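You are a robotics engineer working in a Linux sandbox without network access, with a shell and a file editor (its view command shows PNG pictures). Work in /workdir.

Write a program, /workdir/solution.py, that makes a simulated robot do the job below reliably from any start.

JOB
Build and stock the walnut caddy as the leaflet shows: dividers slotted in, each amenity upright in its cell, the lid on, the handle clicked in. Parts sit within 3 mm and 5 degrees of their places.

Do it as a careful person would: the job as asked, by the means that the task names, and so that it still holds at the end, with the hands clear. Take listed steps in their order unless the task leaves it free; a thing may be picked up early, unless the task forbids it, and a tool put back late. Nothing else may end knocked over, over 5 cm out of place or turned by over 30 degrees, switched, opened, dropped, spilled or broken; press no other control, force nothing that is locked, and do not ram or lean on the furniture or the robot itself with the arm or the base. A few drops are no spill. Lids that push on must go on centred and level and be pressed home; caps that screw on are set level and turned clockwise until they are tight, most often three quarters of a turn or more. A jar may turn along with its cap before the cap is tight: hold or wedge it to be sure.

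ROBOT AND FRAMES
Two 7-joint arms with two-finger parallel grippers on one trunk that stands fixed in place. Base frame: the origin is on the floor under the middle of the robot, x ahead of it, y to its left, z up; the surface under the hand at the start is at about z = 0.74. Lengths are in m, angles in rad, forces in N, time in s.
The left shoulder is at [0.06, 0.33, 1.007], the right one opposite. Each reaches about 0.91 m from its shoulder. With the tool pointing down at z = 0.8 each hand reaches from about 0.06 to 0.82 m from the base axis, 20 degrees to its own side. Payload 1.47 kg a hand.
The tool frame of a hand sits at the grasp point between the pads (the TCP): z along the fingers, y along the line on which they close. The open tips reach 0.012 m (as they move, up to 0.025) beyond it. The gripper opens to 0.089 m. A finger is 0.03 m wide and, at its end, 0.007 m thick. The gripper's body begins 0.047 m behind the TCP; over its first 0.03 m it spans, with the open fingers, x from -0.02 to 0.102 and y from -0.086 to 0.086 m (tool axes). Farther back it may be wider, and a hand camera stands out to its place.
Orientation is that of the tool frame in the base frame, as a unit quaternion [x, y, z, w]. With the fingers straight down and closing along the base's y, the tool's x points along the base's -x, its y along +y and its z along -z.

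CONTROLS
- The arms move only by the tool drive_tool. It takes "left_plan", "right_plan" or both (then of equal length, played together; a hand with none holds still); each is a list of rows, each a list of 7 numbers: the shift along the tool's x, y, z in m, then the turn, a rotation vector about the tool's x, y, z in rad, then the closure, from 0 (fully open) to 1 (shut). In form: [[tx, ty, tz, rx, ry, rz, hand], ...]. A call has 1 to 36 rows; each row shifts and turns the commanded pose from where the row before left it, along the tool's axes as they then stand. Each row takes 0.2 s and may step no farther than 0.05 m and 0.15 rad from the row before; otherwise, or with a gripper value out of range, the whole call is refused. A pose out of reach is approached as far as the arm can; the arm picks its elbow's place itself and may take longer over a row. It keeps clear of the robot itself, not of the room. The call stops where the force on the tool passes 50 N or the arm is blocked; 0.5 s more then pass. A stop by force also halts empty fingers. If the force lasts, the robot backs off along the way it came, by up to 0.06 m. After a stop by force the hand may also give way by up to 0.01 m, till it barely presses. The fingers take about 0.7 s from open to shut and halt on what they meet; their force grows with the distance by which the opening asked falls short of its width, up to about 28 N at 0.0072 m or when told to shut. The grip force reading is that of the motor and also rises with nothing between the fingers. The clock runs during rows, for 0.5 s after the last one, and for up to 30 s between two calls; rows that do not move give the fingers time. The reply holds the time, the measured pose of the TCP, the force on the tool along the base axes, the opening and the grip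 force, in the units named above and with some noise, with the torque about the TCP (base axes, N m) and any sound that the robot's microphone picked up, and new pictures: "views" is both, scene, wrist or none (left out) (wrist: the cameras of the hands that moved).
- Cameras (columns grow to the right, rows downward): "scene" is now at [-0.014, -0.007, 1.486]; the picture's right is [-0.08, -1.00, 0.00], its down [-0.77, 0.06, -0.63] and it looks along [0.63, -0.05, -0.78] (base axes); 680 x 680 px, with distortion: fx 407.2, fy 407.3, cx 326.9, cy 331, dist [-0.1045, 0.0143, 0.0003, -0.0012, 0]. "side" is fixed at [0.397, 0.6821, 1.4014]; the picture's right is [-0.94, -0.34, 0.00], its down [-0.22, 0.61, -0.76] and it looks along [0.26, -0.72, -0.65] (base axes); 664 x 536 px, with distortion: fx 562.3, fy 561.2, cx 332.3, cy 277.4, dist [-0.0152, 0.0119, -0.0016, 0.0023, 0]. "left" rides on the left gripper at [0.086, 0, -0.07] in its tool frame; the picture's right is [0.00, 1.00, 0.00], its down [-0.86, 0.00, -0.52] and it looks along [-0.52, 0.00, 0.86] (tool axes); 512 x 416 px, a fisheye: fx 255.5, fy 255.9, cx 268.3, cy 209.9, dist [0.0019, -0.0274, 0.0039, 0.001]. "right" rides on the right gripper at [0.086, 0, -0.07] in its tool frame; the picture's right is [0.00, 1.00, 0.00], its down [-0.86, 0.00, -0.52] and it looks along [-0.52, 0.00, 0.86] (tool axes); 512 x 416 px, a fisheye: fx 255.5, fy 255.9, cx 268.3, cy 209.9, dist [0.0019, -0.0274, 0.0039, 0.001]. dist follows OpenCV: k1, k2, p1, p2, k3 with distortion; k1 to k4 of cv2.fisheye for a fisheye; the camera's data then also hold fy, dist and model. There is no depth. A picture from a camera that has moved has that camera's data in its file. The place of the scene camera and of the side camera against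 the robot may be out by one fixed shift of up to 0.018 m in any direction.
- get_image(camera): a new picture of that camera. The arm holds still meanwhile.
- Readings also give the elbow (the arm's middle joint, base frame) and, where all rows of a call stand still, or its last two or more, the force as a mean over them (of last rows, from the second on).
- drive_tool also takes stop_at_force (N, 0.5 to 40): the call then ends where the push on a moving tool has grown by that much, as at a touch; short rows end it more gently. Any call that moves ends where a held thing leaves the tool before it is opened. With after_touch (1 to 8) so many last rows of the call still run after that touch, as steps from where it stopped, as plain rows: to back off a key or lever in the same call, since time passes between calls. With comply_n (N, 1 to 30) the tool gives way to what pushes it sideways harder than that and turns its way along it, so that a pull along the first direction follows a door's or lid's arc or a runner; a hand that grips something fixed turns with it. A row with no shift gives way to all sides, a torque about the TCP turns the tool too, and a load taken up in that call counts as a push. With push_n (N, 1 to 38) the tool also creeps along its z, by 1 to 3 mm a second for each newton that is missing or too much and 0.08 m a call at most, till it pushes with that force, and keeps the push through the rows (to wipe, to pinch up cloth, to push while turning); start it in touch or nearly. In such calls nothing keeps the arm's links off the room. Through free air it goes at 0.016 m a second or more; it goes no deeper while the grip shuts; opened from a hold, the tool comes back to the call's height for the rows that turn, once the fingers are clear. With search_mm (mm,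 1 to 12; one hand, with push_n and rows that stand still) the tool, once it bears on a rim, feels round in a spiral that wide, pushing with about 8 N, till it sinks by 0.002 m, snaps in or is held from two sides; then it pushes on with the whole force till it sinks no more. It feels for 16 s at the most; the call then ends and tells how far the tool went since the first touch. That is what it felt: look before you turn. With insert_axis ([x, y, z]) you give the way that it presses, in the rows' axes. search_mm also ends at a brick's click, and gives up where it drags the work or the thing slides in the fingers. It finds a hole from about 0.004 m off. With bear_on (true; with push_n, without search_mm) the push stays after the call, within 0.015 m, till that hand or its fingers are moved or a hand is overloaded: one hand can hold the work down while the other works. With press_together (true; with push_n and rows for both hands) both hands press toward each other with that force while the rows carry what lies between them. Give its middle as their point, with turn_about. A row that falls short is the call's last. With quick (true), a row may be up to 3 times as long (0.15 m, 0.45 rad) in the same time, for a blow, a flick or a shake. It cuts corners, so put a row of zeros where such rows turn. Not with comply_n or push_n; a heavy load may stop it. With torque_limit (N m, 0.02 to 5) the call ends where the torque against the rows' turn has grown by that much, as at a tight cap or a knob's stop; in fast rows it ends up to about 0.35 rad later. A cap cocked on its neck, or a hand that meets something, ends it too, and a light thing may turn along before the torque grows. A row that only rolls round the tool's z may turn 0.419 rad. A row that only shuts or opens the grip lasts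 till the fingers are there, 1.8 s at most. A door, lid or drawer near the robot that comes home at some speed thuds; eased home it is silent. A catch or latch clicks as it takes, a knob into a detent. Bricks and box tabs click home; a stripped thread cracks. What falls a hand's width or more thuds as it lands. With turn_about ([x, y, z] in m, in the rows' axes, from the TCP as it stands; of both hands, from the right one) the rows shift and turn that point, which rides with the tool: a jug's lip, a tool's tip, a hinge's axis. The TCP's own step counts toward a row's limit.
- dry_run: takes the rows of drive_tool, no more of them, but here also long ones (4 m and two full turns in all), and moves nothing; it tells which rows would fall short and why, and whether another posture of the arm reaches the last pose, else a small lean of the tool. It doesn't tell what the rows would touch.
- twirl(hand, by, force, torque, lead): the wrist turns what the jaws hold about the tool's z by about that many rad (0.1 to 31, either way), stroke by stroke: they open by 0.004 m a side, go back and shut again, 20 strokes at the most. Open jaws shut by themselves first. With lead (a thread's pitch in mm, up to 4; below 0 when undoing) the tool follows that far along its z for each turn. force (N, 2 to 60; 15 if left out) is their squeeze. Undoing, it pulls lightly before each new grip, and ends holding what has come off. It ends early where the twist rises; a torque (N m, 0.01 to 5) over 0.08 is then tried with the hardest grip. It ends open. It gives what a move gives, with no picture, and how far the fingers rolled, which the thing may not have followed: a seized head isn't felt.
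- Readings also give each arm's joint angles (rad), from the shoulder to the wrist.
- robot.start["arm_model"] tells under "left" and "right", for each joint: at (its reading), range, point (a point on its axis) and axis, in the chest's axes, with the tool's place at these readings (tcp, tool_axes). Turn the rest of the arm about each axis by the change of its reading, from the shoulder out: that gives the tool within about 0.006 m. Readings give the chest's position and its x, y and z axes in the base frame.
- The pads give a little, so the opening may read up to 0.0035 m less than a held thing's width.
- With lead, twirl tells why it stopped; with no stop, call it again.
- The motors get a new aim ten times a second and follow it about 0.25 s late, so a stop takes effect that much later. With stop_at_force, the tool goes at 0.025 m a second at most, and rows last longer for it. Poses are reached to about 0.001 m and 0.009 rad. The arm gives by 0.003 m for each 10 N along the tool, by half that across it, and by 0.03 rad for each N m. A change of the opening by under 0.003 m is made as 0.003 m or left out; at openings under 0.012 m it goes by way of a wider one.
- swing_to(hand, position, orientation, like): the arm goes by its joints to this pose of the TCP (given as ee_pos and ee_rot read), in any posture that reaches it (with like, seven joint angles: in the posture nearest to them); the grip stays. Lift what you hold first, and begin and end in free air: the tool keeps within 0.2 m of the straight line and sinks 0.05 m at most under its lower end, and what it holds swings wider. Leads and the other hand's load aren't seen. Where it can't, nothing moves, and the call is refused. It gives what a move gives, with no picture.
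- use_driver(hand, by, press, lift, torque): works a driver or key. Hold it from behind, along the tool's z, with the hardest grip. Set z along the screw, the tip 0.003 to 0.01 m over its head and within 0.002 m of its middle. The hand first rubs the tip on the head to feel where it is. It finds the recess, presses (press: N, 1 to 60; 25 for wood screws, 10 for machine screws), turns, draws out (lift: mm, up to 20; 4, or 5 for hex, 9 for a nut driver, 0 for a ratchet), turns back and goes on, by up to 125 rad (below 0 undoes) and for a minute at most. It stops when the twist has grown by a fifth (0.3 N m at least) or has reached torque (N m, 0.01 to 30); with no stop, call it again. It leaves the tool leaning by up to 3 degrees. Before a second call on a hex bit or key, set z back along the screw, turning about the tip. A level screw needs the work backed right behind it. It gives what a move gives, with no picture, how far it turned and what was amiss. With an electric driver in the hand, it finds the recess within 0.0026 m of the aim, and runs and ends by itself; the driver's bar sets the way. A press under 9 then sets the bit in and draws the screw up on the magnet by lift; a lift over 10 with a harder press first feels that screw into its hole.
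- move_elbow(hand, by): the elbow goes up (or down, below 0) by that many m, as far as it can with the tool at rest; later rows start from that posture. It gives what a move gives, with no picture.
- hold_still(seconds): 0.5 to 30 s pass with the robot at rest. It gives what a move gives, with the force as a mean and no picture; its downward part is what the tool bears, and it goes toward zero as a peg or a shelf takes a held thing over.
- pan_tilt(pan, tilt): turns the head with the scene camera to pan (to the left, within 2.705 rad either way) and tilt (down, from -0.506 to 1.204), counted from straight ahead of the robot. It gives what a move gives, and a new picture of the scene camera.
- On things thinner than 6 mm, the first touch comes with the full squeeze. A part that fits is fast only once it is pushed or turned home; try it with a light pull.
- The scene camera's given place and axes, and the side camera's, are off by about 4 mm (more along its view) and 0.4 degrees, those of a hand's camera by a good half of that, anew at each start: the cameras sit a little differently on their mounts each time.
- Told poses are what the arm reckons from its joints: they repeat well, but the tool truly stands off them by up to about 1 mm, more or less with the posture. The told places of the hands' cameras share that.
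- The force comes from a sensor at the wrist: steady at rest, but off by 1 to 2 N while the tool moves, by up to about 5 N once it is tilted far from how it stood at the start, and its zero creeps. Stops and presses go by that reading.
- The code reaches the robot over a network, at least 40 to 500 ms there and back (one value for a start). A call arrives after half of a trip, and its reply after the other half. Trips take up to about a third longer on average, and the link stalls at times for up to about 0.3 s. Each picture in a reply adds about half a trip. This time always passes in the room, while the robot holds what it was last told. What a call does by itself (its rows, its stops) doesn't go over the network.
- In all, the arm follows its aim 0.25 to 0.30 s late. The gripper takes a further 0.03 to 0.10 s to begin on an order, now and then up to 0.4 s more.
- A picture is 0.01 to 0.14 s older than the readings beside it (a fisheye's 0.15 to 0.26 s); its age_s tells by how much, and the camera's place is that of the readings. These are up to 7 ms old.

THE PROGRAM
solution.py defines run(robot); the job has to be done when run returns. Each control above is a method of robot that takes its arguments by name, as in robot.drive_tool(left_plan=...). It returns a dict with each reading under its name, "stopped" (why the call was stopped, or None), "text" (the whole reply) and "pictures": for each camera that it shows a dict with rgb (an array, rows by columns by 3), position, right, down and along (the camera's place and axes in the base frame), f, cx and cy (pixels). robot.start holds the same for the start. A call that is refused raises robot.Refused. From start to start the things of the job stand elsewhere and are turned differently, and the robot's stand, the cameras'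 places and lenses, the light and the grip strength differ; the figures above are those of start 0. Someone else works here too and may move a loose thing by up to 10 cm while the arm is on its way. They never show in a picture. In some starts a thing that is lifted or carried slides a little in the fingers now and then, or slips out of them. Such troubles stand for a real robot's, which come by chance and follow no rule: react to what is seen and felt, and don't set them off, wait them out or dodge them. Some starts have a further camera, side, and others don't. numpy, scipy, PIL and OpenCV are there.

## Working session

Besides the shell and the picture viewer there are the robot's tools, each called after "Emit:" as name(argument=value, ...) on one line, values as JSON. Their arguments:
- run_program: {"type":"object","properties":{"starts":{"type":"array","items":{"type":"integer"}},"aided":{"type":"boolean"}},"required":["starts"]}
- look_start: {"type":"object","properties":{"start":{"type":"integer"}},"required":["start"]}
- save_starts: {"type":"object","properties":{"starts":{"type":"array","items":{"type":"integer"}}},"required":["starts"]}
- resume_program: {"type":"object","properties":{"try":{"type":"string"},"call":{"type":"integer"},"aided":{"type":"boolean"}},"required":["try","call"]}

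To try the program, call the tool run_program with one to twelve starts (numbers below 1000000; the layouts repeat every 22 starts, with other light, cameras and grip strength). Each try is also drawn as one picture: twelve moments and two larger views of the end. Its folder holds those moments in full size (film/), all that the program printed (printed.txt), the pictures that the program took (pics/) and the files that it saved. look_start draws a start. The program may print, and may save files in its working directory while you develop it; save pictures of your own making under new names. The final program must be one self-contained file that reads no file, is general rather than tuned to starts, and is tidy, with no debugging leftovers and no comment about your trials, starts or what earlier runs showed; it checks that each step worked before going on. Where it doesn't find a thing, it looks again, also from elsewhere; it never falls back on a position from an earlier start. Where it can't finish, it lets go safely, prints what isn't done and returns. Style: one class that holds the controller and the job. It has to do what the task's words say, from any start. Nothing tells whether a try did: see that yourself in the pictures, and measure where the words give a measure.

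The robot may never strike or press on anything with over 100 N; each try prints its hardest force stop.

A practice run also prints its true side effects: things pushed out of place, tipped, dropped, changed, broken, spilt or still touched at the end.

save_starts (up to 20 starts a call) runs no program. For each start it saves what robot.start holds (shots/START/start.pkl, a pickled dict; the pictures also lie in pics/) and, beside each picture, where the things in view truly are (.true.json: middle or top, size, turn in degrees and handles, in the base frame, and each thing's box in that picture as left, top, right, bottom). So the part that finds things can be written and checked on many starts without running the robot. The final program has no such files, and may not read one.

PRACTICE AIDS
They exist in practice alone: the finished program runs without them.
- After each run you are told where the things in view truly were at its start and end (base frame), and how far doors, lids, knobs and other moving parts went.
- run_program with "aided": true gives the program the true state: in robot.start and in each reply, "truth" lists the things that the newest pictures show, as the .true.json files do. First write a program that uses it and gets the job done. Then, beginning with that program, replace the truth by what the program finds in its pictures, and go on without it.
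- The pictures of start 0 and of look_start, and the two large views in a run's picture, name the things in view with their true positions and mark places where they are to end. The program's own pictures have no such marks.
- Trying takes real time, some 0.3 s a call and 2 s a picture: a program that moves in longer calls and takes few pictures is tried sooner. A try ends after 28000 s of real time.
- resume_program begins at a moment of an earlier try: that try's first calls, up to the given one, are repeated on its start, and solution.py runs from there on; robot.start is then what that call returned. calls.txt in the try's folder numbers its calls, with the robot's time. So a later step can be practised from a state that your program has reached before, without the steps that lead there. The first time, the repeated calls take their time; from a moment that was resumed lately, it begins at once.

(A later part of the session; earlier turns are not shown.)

```bash
cd /workdir && cat src/00_head.py src/03_const.py src/05_colours.py src/10_math.py
```

```text
"""Builds and stocks the walnut amenity caddy with two arms and their hand cameras."""

import heapq
from functools import lru_cache
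from itertools import product
from types import SimpleNamespace as Record

import cv2
import numpy as np
from scipy import ndimage
from scipy.spatial.transform import Rotation

MM = 0.001
DEG = np.pi / 180
HANDS = ("left", "right")
OPEN = 0.0888
SNUG = 0.007
TABLE_HEIGHT = 0.74
PERCH_HEIGHT = 1.03
PARK = (0.40, 0.42)
MAT = 0.012
FLOOR = 0.010
RIM = 0.040
PITCH = 0.052
LID_SEAT = 0.037
HANDLE_SEAT = 0.0135
CARTON_SQUEEZE = 0.0035

# The leaflet's plan: rows from the back to the front, each from the left to the right.
ROWS = (
    (("mouth rinse", "blue"), ("hair balm", "yellow"), ("bath foam", "pink"), ("hand cream", "white")),
    (("sewing kit", "red"), ("shoe sponge", "black"), ("cotton buds", "green"), ("shaving foam", "orange")),
    (("face scrub", "teal"), ("body butter", "purple"), ("foot soak", "grey"), ("cream jar", "cream")),
)
PALE = ("black", "cream", "grey", "white")

# Least merit of a pose: found by a search, found by the last search, and only checked.
FOUND = 0.8
LIKELY = 0.62
CONFIRMED = 0.5

TRIES = 12

# How the colours show, as clusters of tones relative to the table: share, means, spreads, correlations.
COLOURS = {
    "table": ((0.84, 0, 0, -3, 1.1, 1.0, 13, 0.36, 0.27, 0.40),
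              (0.09, 0, -1, -42, 1.2, 1.2, 21, 0.04, 0.09, 0.31),
              (0.04, 6, -11, -34, 1.5, 1.6, 14, -0.42, 0.33, 0.03),
              (0.03, 8, -9, -25, 4.5, 6.6, 24, -0.88, -0.12, 0.33)),
    "paper": ((0.65, 11, -7, 23, 0.9, 1.0, 12, -0.24, -0.07, 0.36),
              (0.14, 26, -24, -86, 9.1, 10.7, 19, -0.44, -0.09, -0.19),
              (0.11, 18, -15, -23, 4.1, 4.9, 15, -0.56, -0.17, 0.05),
              (0.11, 8, -5, -17, 5.4, 4.6, 20, -0.92, -0.32, 0.40)),
    "blue": ((0.63, -48, 39, -49, 9.3, 3.6, 26, -0.87, 0.47, -0.39),
             (0.37, -46, 37, -100, 9.6, 4.5, 22, -0.64, 0.11, -0.21)),
    "yellow": ((0.92, 28, -124, -57, 2.4, 20.7, 36, -0.71, -0.67, 0.70),
               (0.08, 19, -59, -77, 7.5, 29.9, 42, -0.90, -0.16, 0.38)),
    "pink": ((0.62, 58, 14, -16, 4.6, 2.0, 26, 0.53, -0.48, 0.11),
             (0.38, 61, 9, -71, 4.5, 4.2, 22, -0.15, -0.27, 0.53)),
    "white": ((0.63, 10, -7, 16, 1.3, 1.5, 24, -0.14, -0.01, 0.64),
              (0.25, 15, -11, -34, 3.8, 2.9, 21, -0.73, -0.62, 0.64),
              (0.12, 7, -7, -42, 3.0, 2.3, 26, -0.68, 0.33, -0.10)),
    "red": ((0.68, 90, -2, -72, 25.6, 2.5, 32, -0.08, -0.08, 0.13),
            (0.32, 82, -19, -84, 28.8, 11.5, 68, 0.15, -0.70, 0.39)),
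    "black": ((0.64, 4, -3, -112, 4.9, 3.0, 29, -0.33, 0.35, -0.01),
              (0.21, 16, -19, -53, 5.4, 13.1, 62, -0.93, -0.69, 0.74),
              (0.15, 10, -19, -176, 19.5, 13.6, 35, 0.02, 0.20, 0.48)),
    "green": ((0.70, -43, -45, -73, 11.1, 10.9, 33, 0.89, 0.09, -0.13),
              (0.30, -20, -46, -70, 14.1, 16.4, 63, 0.47, 0.48, 0.78)),
    "orange": ((0.65, 50, -54, -67, 8.0, 15.7, 35, -0.82, -0.43, 0.34),
               (0.35, 63, -102, -48, 3.7, 18.6, 38, -0.76, -0.33, 0.29)),
    "teal": ((0.54, -71, -3, -41, 21.1, 1.1, 24, 0.02, 0.64, 0.17),
             (0.46, -66, -3, -105, 19.0, 2.5, 26, 0.29, 0.30, 0.42)),
    "purple": ((0.54, 37, 48, -14, 5.6, 8.9, 17, 0.94, -0.42, -0.46),
               (0.46, 31, 45, -80, 8.7, 9.3, 23, 0.86, -0.12, -0.08)),
    "grey": ((0.51, 6, -1, 0, 1.2, 1.2, 18, -0.34, 0.38, 0.00),
             (0.43, 1, -1, -82, 3.1, 1.5, 21, -0.23, 0.54, -0.16),
             (0.06, 14, -15, -130, 5.7, 9.6, 32, -0.79, -0.57, 0.59)),
    "cream": ((0.52, 13, -16, -39, 1.7, 3.9, 40, -0.60, -0.49, 0.83),
              (0.34, 8, -11, -27, 2.1, 2.3, 18, -0.65, 0.21, 0.03),
              (0.14, 18, -23, -87, 3.9, 5.8, 28, -0.72, -0.54, 0.34)),
    "wood": ((0.60, 25, -41, -47, 2.7, 6.8, 35, -0.72, -0.31, 0.57),
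             (0.26, 34, -59, -126, 4.3, 10.1, 34, -0.76, -0.69, 0.64),
             (0.14, 20, -32, -81, 7.2, 12.7, 30, -0.94, -0.69, 0.74)),
    "walnut": ((0.54, 29, -18, -63, 5.0, 5.8, 20, -0.91, -0.20, 0.25),
               (0.36, 27, -21, -124, 7.6, 8.3, 28, -0.81, -0.32, 0.37),
               (0.10, 52, -50, -205, 5.8, 9.0, 25, -0.25, -0.35, -0.32)),
    "label": ((0.44, 39, -51, -188, 6.6, 11.1, 33, 0.16, -0.57, 0.16),
              (0.41, 17, -8, -117, 6.4, 4.4, 22, -0.57, -0.42, 0.15),
              (0.15, 29, -12, -80, 7.5, 4.6, 32, -0.48, -0.78, 0.40)),
    "brass": ((0.67, 29, -82, -83, 7.8, 24.7, 24, -0.78, -0.45, 0.70),
              (0.33, 31, -75, -47, 6.7, 16.6, 46, -0.81, -0.82, 0.67)),
}

# ---------------------------------------------------------------- poses

X, Y, Z = np.eye(3)


def unit(v):
    return v / (np.linalg.norm(v, axis=-1, keepdims=True) + 1e-12)


def turn(vector):
    return cv2.Rodrigues(np.asarray(vector, float))[0]


def turn_between(start, end):
    """Rotation vector, in base axes, from one pose's orientation to another's."""
    return Rotation.from_matrix(end[:3, :3] @ start[:3, :3].T).as_rotvec()


def pose(position=(0, 0, 0), rotation=np.eye(3)):
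    matrix = np.eye(4)
    matrix[:3, :3], matrix[:3, 3] = rotation, position
    return matrix


def invert(frame):
    return np.linalg.inv(frame)


def apply(frame, points):
    return np.asarray(points, float) @ frame[:3, :3].T + frame[:3, 3]


def shifted(frame, offset):
    return pose(frame[:3, 3] + offset, frame[:3, :3])


def at_height(frame, height):
    return shifted(frame, Z * (height - frame[2, 3]))


def turned(frame, vector, pivot):
    rotation = turn(vector)
    return pose(pivot + rotation @ (frame[:3, 3] - pivot), rotation @ frame[:3, :3])


def heading(vector):
    return np.arctan2(vector[1], vector[0])


def tool(position, yaw=0.0, lean=0.0):
    """Tool pointing down, its camera behind it, then leant ahead and yawed."""
    return pose(position, turn(Z * yaw) @ turn(-Y * lean) @ np.diag([-1.0, 1.0, -1.0]))


def aimed(point, yaw, lean, distance):
    """A tool pose whose camera sees a point from this far, below the fingers in the picture."""
    frame = tool(point, yaw, lean)
    return shifted(frame, -frame[:3, :3] @ (np.array([0.086, 0, -0.07]) + distance * np.array([-0.39, 0, 0.92])))


def between(start, end, step, angle):
    """Poses on the straight way from start (left out) to end."""
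    offset, vector = end[:3, 3] - start[:3, 3], turn_between(start, end)
    count = int(max(np.linalg.norm(offset) / step, np.linalg.norm(vector) / angle)) + 1
    return [pose(start[:3, 3] + offset * k / count, turn(vector * k / count) @ start[:3, :3])
            for k in range(1, count + 1)]


def along(poses, step, angle):
    return [p for a, b in zip(poses, poses[1:]) for p in between(a, b, step, angle)]


def lattice(*axes):
    return np.stack(np.meshgrid(*axes, indexing="ij"), -1).reshape(-1, len(axes))


def spread(half, step):
    count = int(round(half / step))
    return np.arange(-count, count + 1) * step


# ---------------------------------------------------------------- arm kinematics

def make_arm(model, chest):
    axes = unit(np.array(model["axis"], float))
    skew = np.cross(np.eye(3)[None], axes[:, None])
    tcp = pose(model["tcp"], Rotation.from_matrix(np.array(model["tool_axes"]).T).as_matrix())
    low, high = np.array(model["range"]).T
    return Record(zero=np.array(model["at"]), points=np.array(model["point"]), axes=axes,
                  skew=skew, tcp=tcp, chest=chest, low=low, high=high)


def forward(arm, joints):
    """Tool poses, joint places and joint axes for a batch of postures."""
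    frame = np.tile(arm.chest, (len(joints), 1, 1))
    link = np.tile(np.eye(4), (len(joints), 1, 1))
    points, axes = [], []
    for angle, point, axis, skew in zip((joints - arm.zero).T, arm.points, arm.axes, arm.skew):
        points.append(frame[:, :3, :3] @ point + frame[:, :3, 3])
        axes.append(frame[:, :3, :3] @ axis)
        angle = angle[:, None, None]
        link[:, :3, :3] = np.eye(3) + np.sin(angle) * skew + (1 - np.cos(angle)) * (skew @ skew)
        link[:, :3, 3] = point - link[:, :3, :3] @ point
        frame = frame @ link
    return frame @ arm.tcp, np.stack(points, 1), np.stack(axes, 1)


def inverse(arm, joints, goal, rounds, locked=()):
    """Least joint motion toward a tool pose. Gives the postures and what they miss by."""
    for k in range(rounds + 1):
        frame, points, axes = forward(arm, joints)
        twist = Rotation.from_matrix(goal[:3, :3] @ frame[:, :3, :3].transpose(0, 2, 1))
        error = np.hstack([goal[:3, 3] - frame[:, :3, 3], 0.3 * twist.as_rotvec()])
        miss = np.linalg.norm(error, axis=1)
        if k == rounds or miss.max() < 3e-4:
            return joints, miss
        rates = np.concatenate([np.cross(axes, frame[:, None, :3, 3] - points), 0.3 * axes], 2)
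        rates[:, list(locked)] = 0
        normal = rates.transpose(0, 2, 1) @ rates + 1e-4 * np.eye(6)
        step = (rates @ np.linalg.solve(normal, error[..., None]))[..., 0]
        joints = joints + step / np.maximum(1, np.abs(step).max(1, keepdims=True) / 0.4)


def shoulder(arm):
    return apply(arm.chest, arm.points[0])


def side_of(arm):
    return np.sign(shoulder(arm)[1])


def overreach(arm, goal):
    """By how much the wrist would have to be farther out than the straight arm allows."""
    offset = goal[:3, 3] - 0.247 * goal[:3, 2] - shoulder(arm)
    axial = offset @ goal[:3, 2]
    return np.hypot(axial, np.sqrt(max(0.0, offset @ offset - axial ** 2)) - 0.076) - 0.646


def perch(arm, goal):
    """A pose like this one, high up and drawn back and in, where the arm is free to swing."""
    offset = (goal[:3, 3] - shoulder(arm)) * [1, 1, 0]
    span = np.clip(np.linalg.norm(offset), 0.38, 0.54)
    top = at_height(pose(shoulder(arm) + unit(offset) * span, goal[:3, :3]), PERCH_HEIGHT)
    wrist = apply(top, -0.29 * Z)[1]
    return shifted(top, Y * (np.clip(wrist, -0.49, 0.49) - wrist))


def azimuth(arm, point):
    return heading(point - shoulder(arm))


def winding(arm, goal):
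    """How far the wrist is rolled from the end of its range at a tool pose, from 0 to a full turn."""
    yaw = heading(goal[:3, 1]) - np.pi / 2
    return side_of(arm) * (yaw - azimuth(arm, goal[:3, 3] - 0.247 * goal[:3, 2])) % (2 * np.pi)


def postures(arm, goal):
    """Postures with the elbow up that reach a tool pose."""
    swivel = -side_of(arm) * azimuth(arm, goal[:3, 3] - 0.247 * goal[:3, 2])
    seeds = np.array([[swivel - 0.8 * twist, 0.3, twist, 1.7, -0.3 * twist, bend, roll]
                      for twist in (-0.6, -0.2, 0.2, 0.6, 1.0) for bend in (1.0, -0.3) for roll in (-2, 0, 2)])
    joints, miss = inverse(arm, seeds, goal, 20, locked=[2])
    joints = (joints[miss < MM] + np.pi) % (2 * np.pi) - np.pi
    return joints[np.unique(np.round(joints / 0.2), axis=0, return_index=True)[1]]


def link_room(arm, joints):
    """How far elbow and hand keep from the table, the walls, the shoulders and the parked hand, in units of 0.2 m."""
    frame, points, _ = forward(arm, joints)
    elbow, wrist = points[:, 3], points[:, 5]
    hand = np.stack([wrist, points[:, 6], frame[:, :3, 3]], 1)[:, :, None, :2]
    posts = np.array([shoulder(arm)[:2], shoulder(arm)[:2] * [1, -1], np.array(PARK) * [1, -side_of(arm)]])
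    return 5 * np.min([wrist[:, 2] - TABLE_HEIGHT - 0.13, wrist[:, 0] - 0.08, elbow[:, 2] - 1.0,
                       0.56 - np.abs(elbow[:, 1]), side_of(arm) * elbow[:, 1] - 0.05,
                       (np.linalg.norm(hand - posts, axis=3) - [0.21, 0.25, 0.21]).min((1, 2))], 0)


def ease(arm, joints, path):
    """How far each posture keeps from all limits while it follows a path; below 0, it can't."""
    low = np.maximum(arm.low + 0.12, [-1.7, -0.9, -1.4, 0.55, -2.6, -1.2, -4])
    high = np.minimum(arm.high - 0.12, [2.2, 1.7, 1.7, 2.85, 2.6, 2.5, 4])
    spare = np.full(len(joints), 0.6)
    for goal in along(path, 0.05, 0.2):
        before = joints
        joints, miss = inverse(arm, joints, goal, 4)
        spare = np.min([spare, (joints - low).min(1), (high - joints).min(1), 500 * (1.5 * MM - miss),
                        1.0 - np.abs(joints - before).max(1), link_room(arm, joints)], 0)
        if spare.max() < 0:
            break
    return spare


def overhead(arm, x, y, height=PERCH_HEIGHT):
    """A tool pose that points down here, facing ahead as nearly as the wrist's roll allows."""
    side = side_of(arm)
    return tool((x, y, height), side * max(0.0, side * azimuth(arm, np.array([x, y, 0])) + 0.45))


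def backed(goal, height):
    """A tool pose drawn back from a hold: upward, but along the pads where these are tilted."""
    return shifted(goal, unit(Z - goal[2, 1] * goal[:3, 1]) * height)


def hover(arm, goal):
    """A pose over this one from which the camera has a good view, as far as the arm reaches."""
    poses = [backed(goal, height) for height in (0.06, 0.05, 0.04, 0.03)]
    return next((p for p in poses if overreach(arm, p) < -0.01), poses[-1])


def make_end(arm, shape, hold, frame, cost):
    """One end of a transfer with what it costs the arm, or None where the arm can't be there."""
    goal = frame @ hold.tool
    slant, roll = np.arccos(np.clip(-goal[2, 2], -1, 1)), abs(goal[2, 1]) * (0.2 if is_long(shape) else 1)
    if slant > 58 * DEG or roll > (0.55 if shape.kind == "carton" else 0.3):
        return None
    spare, wound = -overreach(arm, backed(goal, 0.03)), winding(arm, goal)
    if spare < 5 * MM or abs(wound - np.pi) > np.pi - 0.3:
        return None
    cost += (0.8 * slant + 0.8 * slant ** 2 + 3 * roll + 0.03 * wound
             + max(0.0, 1 - spare / 0.03) + max(0.0, abs(wound - np.pi) - 2.5))
    return Record(frame=frame, tool=goal, cost=cost, winding=wound, room=None, reachable=None)
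```

```bash
cd /workdir && cat src/20_shapes.py
```

```text
# ---------------------------------------------------------------- solids (made in mm, kept in m)

def box(centre, half, colour="table"):
    return Record(frame=pose(np.array(centre) * MM), half=np.array(half) * MM,
                  round=False, colour=colour)


def rod(start, end, radius, colour="table"):
    start, end = np.array(start) * MM, np.array(end) * MM
    axis = unit(end - start)
    side = unit(np.cross(Y if abs(axis[1]) < 0.9 else X, axis))
    frame = pose((start + end) / 2, np.column_stack([side, np.cross(axis, side), axis]))
    half = np.array([radius * MM, radius * MM, np.linalg.norm(end - start) / 2])
    return Record(frame=frame, half=half, round=True, colour=colour)


def drum(radius, low, high, colour):
    return rod((0, 0, low), (0, 0, high), radius, colour)


def placed(solids, frame):
    return [Record(**{**vars(solid), "frame": frame @ solid.frame}) for solid in solids]


def line(start, end, step=3.0):
    """Points along a straight edge, each followed by the edge's direction."""
    start, end = np.array(start, float), np.array(end, float)
    count = max(6, int(np.linalg.norm(end - start) / step))
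    points = start + (np.arange(count)[:, None] + 0.5) / count * (end - start)
    return np.hstack([points * MM, np.tile(unit(end - start), (count, 1))])


def ring(radius, height, centre=(0, 0)):
    angle = np.linspace(0, 2 * np.pi, int(2.5 * radius) + 8, endpoint=False)
    out = np.column_stack([np.cos(angle), np.sin(angle), 0 * angle])
    return np.hstack([(out * radius + [*centre, height]) * MM, np.cross(Z, out)])


def rectangle(a, b, height, step=3.0):
    corners = [(a, b, height), (-a, b, height), (-a, -b, height), (a, -b, height)]
    return np.vstack([line(corners[k - 1], corners[k], step) for k in range(4)])


def block_edges(a, b, height):
    uprights = [line((x, y, 0), (x, y, height)) for x in (-a, a) for y in (-b, b)]
    return [rectangle(a, b, 0), rectangle(a, b, height), *uprights]


def surface(solid, step):
    """Points spread over a solid's surface."""
    counts = np.ceil(2 * solid.half / step).astype(int) + 1
    cube = lattice(*(np.linspace(-1, 1, n) for n in counts))
    cube = cube[np.abs(cube).max(1) > 0.999]
    if solid.round:
        cube[:, :2] = unit(cube[:, :2]) * np.abs(cube[:, :2]).max(1, keepdims=True)
    return apply(solid.frame, cube * solid.half)


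def make_hold(width, height, lean=0, depth=0, shift=0, roll=0, cost=0.0, rough=False, aside=0):
    """The tool in a shape's frame, closing along its y, with the tips this deep past a point and aside from it.

    In a rough hold the tips feel for the ground, and the thing may turn between them.
    """
    point = np.array([shift, 0, height]) * MM
    frame = turned(tool(point, 0, lean * DEG), X * roll * DEG, point)
    frame = frame @ pose((aside * MM, 0, depth * MM - fingertip(width * MM)))
    return Record(width=width * MM, tool=frame, cost=cost, rough=rough)


def top_holds(width, height):
    return [make_hold(width, height, lean) for lean in (0, 10, -10, 20, -20, 30, -30)]


def side_holds(width, high, middle, low):
    """Holds for a thing that lies or is upside down: to stand it up, to move it or to lay it down."""
    holds = [make_hold(width, 11, lean, cost=0.5) for lean in (160, 180, 200)]
    for height, leans in ((high, (35, 45, 55, 70)), (middle, (90, 110, 130)), (low, (110, 125, 135, 145))):
        for lean, side in product(leans, (-1, 1)):
            slant = abs(90 - lean) * DEG
            depth = min(11, (13.5 - 15 * np.sin(slant)) / np.cos(slant))
            holds.append(make_hold(width, height, side * lean, depth, cost=0.5))
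    return holds


def squeeze_holds(shape, frame):
    """Holds straight from above on a divider that has fallen over: on all of it, or on its upper half."""
    roll = np.arctan2(frame[2, 1], frame[2, 2])
    sine, cosine = abs(np.sin(roll)), abs(np.cos(roll))
    spans = [(15, short) for short in (-5, 1, 2.5, 2.5 + 12 * cosine ** 2)]
    spans += [(half, short) for half in (10, 7) for short in (1, 2.5) if cosine > 0.35]
    holds = []
    for (half, short), lean, shift, side in product(spans, (0, 12, -12, 25, -25),
                                                    spread(0.75, 0.25) * shape.half[0] / MM, (-1, 1)):
        height = 15 + (15 - half) * np.sign(frame[2, 2])
        bottom = (half * cosine + 2 * sine - 15 * np.sin(abs(lean) * DEG)) / np.cos(lean * DEG)
        cost = abs(shift) / 80 + abs(lean) / 25 + short / 5 + (15 - half) / 5
        holds.append(make_hold(2 * half * sine + 4 * cosine, height, lean, bottom - short, shift, side * roll / DEG,
                               cost, rough=True))
    return holds


def end_holds(shape):
    """Holds from all round on the very ends of a small thing, with the middle or a corner of the pads."""
    low, high, length = shape.solids[0], shape.solids[-1], 2 * shape.half[2] / MM
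    holds = []
    for (solid, height), lean, aside in product(((low, 6), (high, length - 6)), range(-165, 181, 15), (0, -10, 10)):
        for shift in [0] if solid.round else [0, 11]:
            hold = make_hold(2 * solid.half[1] / MM, height, lean, 3, shift, cost=abs(aside) / 20, aside=aside)
            parts = gripper(round(hold.width / MM))
            if clearance(apply(hold.tool, parts.cloud), shape.solids, parts.room) > -1.5 * MM:
                holds.append(hold)
    if length < 50:
        holds += [make_hold(length, length / 2, 0, depth, roll=90, cost=-depth / 10) for depth in (0, -6, -11.5)]
    return holds


def spare_holds(shape, frame):
    """Holds for a thing that has come to rest where its usual holds don't fit."""
    if shape.kind == "handle":
        return [make_hold(18 if abs(shift) < 50 else 7, 136, lean, depth, shift, side * roll,
                          (14 - depth + abs(shift) / 6) / 5, rough=True)
                for lean, depth, shift, roll, side in product((0, -20, 20), (14, 7, 4, 1.5), (0, -30, 30, -72, 72),
                                                              range(45, 136, 15), (-1, 1))]
    return squeeze_holds(shape, frame) if shape.kind == "divider" else end_holds(shape)


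def relay_holds(width, height, shift, depths):
    """Holds on a long thing that lies flat, which leave its middle free for the other hand."""
    return [make_hold(width, height, 0, depth, along * shift, roll, cost=-depth / 5, rough=True)
            for depth in depths for along in (-1, 1) for roll in (-90, 90)]


def make_marks(points, normals, level):
    """Points that show detail on one half of a shape only, and the contrast that tells them from plain."""
    return Record(points=points * MM, normals=np.broadcast_to(normals, points.shape), level=level)


def print_marks(height):
    points = lattice(spread(11, 1), spread(11, 1), [height])
    return make_marks(points[np.hypot(points[:, 0], points[:, 1]) < 11], Z, 0.0095)


def make_shape(kind, solids, edges, holds=(), symmetry=24, tilts=(0,), marks=None, relays=(), core=None):
    """tilts: at which it may come to rest; core: the point that a search goes by."""
    cloud = np.vstack([surface(solid, 5 * MM) for solid in solids])
    low, high = cloud.min(0), cloud.max(0)
    middle = (high + low) / 2
    return Record(kind=kind, solids=solids, edges=np.vstack(edges), cloud=cloud, holds=holds, symmetry=symmetry,
                  tilts=tilts, marks=marks, relays=relays, half=(high - low) / 2, middle=middle,
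                  core=middle if core is None else core)


def bottle_shape(colour):
    solids = [drum(17, 0, 11, colour), drum(17, 11, 47, "label"), drum(17, 47, 63, colour),
              drum(14, 63, 70, colour), drum(10.7, 70, 92, colour)]
    edges = [ring(16, 0), ring(17, 11), ring(17, 47), ring(10.3, 92)]
    return make_shape("bottle", solids, edges, top_holds(21.4, 77) + side_holds(34, 46, 33, 14), 24, (0, 90, 180))


def carton_shape(colour):
    return make_shape("carton", [box((0, 0, 33), (18, 18, 33), colour)], block_edges(18, 18, 66),
                      top_holds(36, 55) + side_holds(36, 42, 33, 22), 4, (0, 90, 180), print_marks(66))


def pot_shape(colour):
    solids = [drum(17.7, 0, 34, colour), drum(19, 34, 46, colour)]
    return make_shape("pot", solids, [ring(17.2, 0), ring(18.7, 46)],
                      top_holds(38, 35) + side_holds(38, 27, 32, 17), 24, (0, 90, 180), print_marks(46))


def jar_shape(colour):
    mouth = make_marks(np.vstack([ring(radius, 44)[:, :3] / MM for radius in (14, 15)]), Z, 0.028)
    return make_shape("jar", [drum(19, 0, 44, colour)], [ring(18.7, 0), ring(18.8, 44), ring(16, 44)],
                      top_holds(38, 34) + side_holds(38, 24, 22, 18), 24, (0, 90, 180), mouth)


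def lid_shape():
    solids = [drum(15, 0, 5, "wood"), drum(18.5, 5, 12, "wood"), drum(6.8, 12, 27, "wood")]
    holds = [make_hold(15, 14 + 8 * np.sin(abs(lean) * DEG), lean, aside=-7 * np.sign(lean))
             for lean in (0, 10, -10, 20, -20)]
    holds += [make_hold(37, 8.5, side * lean, 4, cost=1.0) for lean in (75, 90, 105, 130, 155) for side in (-1, 1)]
    return make_shape("lid", solids, [ring(18.3, 5), ring(18.3, 12), ring(6.6, 27)], holds, 24, (0, 55, 128, 180))


def divider_shape(length, slots, slot_height):
    solids = [box((0, 0, 15), (length / 2, 2, 15), "wood")]
    holds = [make_hold(4, 13, lean, shift=shift, cost=abs(shift) / 30)
             for lean in (0, 15, -15, 28, -28, 38, -38) for shift in (0, 26, -26)]
    points = lattice(np.add.outer(slots, spread(4, 1)).ravel(), (-2, 2), slot_height + spread(3, 1))
    return make_shape("divider", solids, block_edges(length / 2, 2, 30), holds, 2, (0, 45, 90, 135),
                      make_marks(points, unit(points * Y), 0.02), relay_holds(30, 15, 50, (8, 1, -0.5)))


def handle_shape():
    solids = []
    for side in (-1, 1):
        bends = [(side * (98.5 + 20 * np.cos(a)), 0, 116 + 20 * np.sin(a))
                 for a in np.linspace(0, np.pi / 2, 4)]
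        points = [(side * 118.5, 0, 0), *bends, (side * 50, 0, 136)]
        solids += [rod(a, b, 3.5, "brass") for a, b in zip(points, points[1:])]
    solids.append(rod((-50, 0, 136), (50, 0, 136), 9, "walnut"))
    ends = [line((x, -3, 145), (x, 3, 145)) for x in (-50, 50)]
    holds = [make_hold(18, 136, lean, 16, roll=roll)
             for lean in (0, 15, -15) for roll in (0, 12, -12, 22, -22, 32, -32)]
    return make_shape("handle", solids, ends, holds, 2, (0, 30, -30, 55, -55, 75, -75, 88, -88),
                      relays=relay_holds(18, 136, 44, (14, 7, 5)), core=Z * 0.136)


def tray_shape():
    solids = [box((0, 0, 5), (85, 111, 5), "walnut")]
    edges = [rectangle(85, 111, 40), rectangle(76, 102, 40)]
    for side in (-1, 1):
        solids += [box((side * 80.5, 0, 25), (4.5, 111, 15), "walnut"),
                   box((0, side * 106.5, 25), (76, 4.5, 15), "walnut"),
                   rod((0, side * 118.5, 4), (0, side * 118.5, 40), 7.5, "brass")]
    return make_shape("tray", solids, edges)


def leaflet_shape():
    """A card that leans back over its foot, from the middle of its fold."""
    lean = pose(rotation=turn(Y * 27 * DEG))
    solids = placed([box((1.5, 0, 152), (2.5, 211, 152), "paper")], lean) + [box((75, 0, 1), (75, 210, 1), "paper")]
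    corners = apply(lean, [(0, -210, 0), (0, -210, 304), (0, 210, 304), (0, 210, 0)])
    return make_shape("leaflet", solids, [line(corners[k - 1], corners[k], 6) for k in range(4)])


def alike(shape, frame):
    """The poses that a shape's symmetry makes the same as this one."""
    if shape.symmetry > 4:
        level = heading(frame[2, :3]) if abs(frame[2, 2]) < 0.99 else 0
        frame = frame @ pose(rotation=turn(Z * level))
    return [frame @ pose(rotation=turn(Z * 2 * np.pi * k / shape.symmetry)) for k in range(shape.symmetry)]


def misfit(shape, frame, goal):
    """How far a shape's middle is from where it would be at a goal, and by what angle it is off."""
    offset = np.linalg.norm(apply(frame, shape.middle) - apply(goal, shape.middle))
    if shape.symmetry > 4:
        return offset, np.arccos(np.clip(frame[:3, 2] @ goal[:3, 2], -1, 1))
    return offset, min(np.linalg.norm(turn_between(frame, twin)) for twin in alike(shape, goal))


def is_long(shape):
    return shape.symmetry == 2


def tilt_of(frame):
    return np.arccos(np.clip(frame[2, 2], -1, 1))


def upended(shape, frame):
    return frame @ turned(np.eye(4), X * np.pi, shape.middle)


def resting(shape, tilt, yaw, slope=0.0):
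    """The pose of a shape that rests on a level top with its core over the origin. Long ones tilt sideways."""
    rotation = turn(Z * yaw) @ turn(Y * slope) @ turn((X if is_long(shape) else Y) * tilt)
    return pose(-(rotation @ shape.core) * [1, 1, 0] - Z * (shape.cloud @ rotation[2]).min(), rotation)


def resting_poses(shape, tilt, yaw):
    """The ways in which a shape can rest at a tilt in degrees that look different."""
    if is_long(shape):
        return [resting(shape, tilt * DEG, yaw, slope * DEG) for slope in (0, -10, 10)]
    if tilt % 180:
        yaws = np.arange(0, 180 if shape.marks else 360, 22.5)
    else:
        yaws = np.arange(0, 90, 18) if shape.kind == "carton" else [0]
    return [resting(shape, tilt * DEG, yaw * DEG) for yaw in yaws]


def section(shape, tilt):
    """At what height a level slice best shows a shape that rests at this tilt, and half the size of the cut."""
    if not is_long(shape):
        return 0.002 if shape.kind == "lid" else 0.016, shape.half[:2]
    frame = resting(shape, tilt * DEG, 0)
    near = shape.cloud[np.linalg.norm((shape.cloud - shape.core)[:, 1:], axis=1) < 0.016]
    return apply(frame, shape.core)[2], np.abs(apply(frame, near)[:, :2]).max(0)


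def fingertip(gap):
    """How far the fingertips reach beyond the TCP at this opening."""
    return np.sqrt(0.055 ** 2 - (gap / 2 - 0.009) ** 2) - 0.030


@lru_cache(maxsize=None)
def gripper(gap_mm):
    """The gripper's solids in the tool frame, and points on them with the room each one needs."""
    tip, inner = fingertip(gap_mm * MM) / MM, gap_mm / 2
    parts = [(box((0, 0, -53), (25, 52, 8)), 4), (box((0, 0, -106), (37, 52, 45)), 6),
             (box((68, 0, -77), (38, 18, 15)), 6), (box((-42, 0, -94), (13, 15, 19)), 6),
             (rod((0, 0, -290), (0, 0, -150), 46), 10)]
    for side in (-1, 1):
        for top, bottom, wide, thick, room in ((40, 0, 30, 7.3, 0), (9, 4, 18, 10.5, 0), (40, 9, 18, 13.3, 0),
                                               (50, 40, 30, 24, 2), (60, 50, 30, 36, 3), (80, 60, 30, 47, 4)):
            centre = (0, side * (inner + thick / 2), tip - (top + bottom) / 2)
            parts.append((box(centre, (wide / 2, thick / 2, (top - bottom) / 2)), room))
    clouds = [surface(solid, (4 + 1.5 * room) * MM) for solid, room in parts]
    rooms = [np.full(len(cloud), room * MM) for cloud, (_, room) in zip(clouds, parts)]
    return Record(solids=[solid for solid, _ in parts], cloud=np.vstack(clouds),
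                  room=np.concatenate(rooms))


def distance(points, solid):
    local = np.abs((points - solid.frame[:3, 3]) @ solid.frame[:3, :3])
    if solid.round:
        local[:, 0], local[:, 1] = np.hypot(local[:, 0], local[:, 1]), 0
    over = local - solid.half
    return np.linalg.norm(np.maximum(over, 0), axis=1) + np.minimum(over.max(1), 0)


def clearance(points, solids, room=0.0, enough=0.03):
    """Least distance from points to solids; more than enough is not told apart."""
    room = np.broadcast_to(room, len(points))
    low, high = points.min(0), points.max(0)
    least = enough
    for solid in solids:
        reach = np.abs(solid.frame[:3, :3]) @ solid.half + max(least, 0) + 0.01
        centre = solid.frame[:3, 3]
        if (centre + reach > low).all() and (centre - reach < high).all():
            near = np.flatnonzero(points[:, 2] < centre[2] + reach[2])
            near = near[(np.abs(points[near] - centre) < reach).all(1)]
            if len(near):
                least = min(least, (distance(points[near], solid) - room[near]).min())
    return least


def cast(eye, rays, solids, grow=0.0):
    """Distance along each ray to the first solid that it meets, and that solid's index."""
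    depth, which = np.full(len(rays), np.inf), np.full(len(rays), -1)
    for index, solid in enumerate(solids):
        half, offset = solid.half + grow, solid.frame[:3, 3] - eye
        spare = offset @ offset - half @ half
        near = np.flatnonzero(rays @ offset > (np.sqrt(spare) if spare > 0 else -9))
        if not len(near):
            continue
        origin, way = -offset @ solid.frame[:3, :3], rays[near] @ solid.frame[:3, :3] + 1e-9
        middle, span = -origin / way, half / np.abs(way)
        if solid.round:
            flat = way[:, 0] ** 2 + way[:, 1] ** 2
            closest = -(way[:, :2] @ origin[:2]) / flat
            chord = closest ** 2 - (origin[:2] @ origin[:2] - half[0] ** 2) / flat
            middle[:, :2] = closest[:, None]
            span[:, :2] = (np.sign(chord) * np.sqrt(np.abs(chord)))[:, None]
        enter, leave = (middle - span).max(1), (middle + span).min(1)
        hit = (enter < leave) & (enter > 0) & (enter < depth[near])
        depth[near[hit]], which[near[hit]] = enter[hit], index
    return depth, which


def workbench():
    """Table, mat and walls, about the place where the tray stands at first."""
    return ([box((12, 0, -62), (400, 900, 50)), box((52, -22, -30), (162, 339, 30))],
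            [box((462, 0, 400), (50, 900, 600)), box((0, -800, 400), (900, 50, 600))])


def holder(shape):
    """What a divider or the handle stands in at first."""
    reach, half = (118.5, (11, 4, 17.5)) if shape.kind == "handle" else (shape.half[0] / MM - 22, (6, 4, 4.5))
    return [box((x, y, half[2]), half, "wood") for x in (-reach, reach) for y in (-6.5, 6.5)]
```

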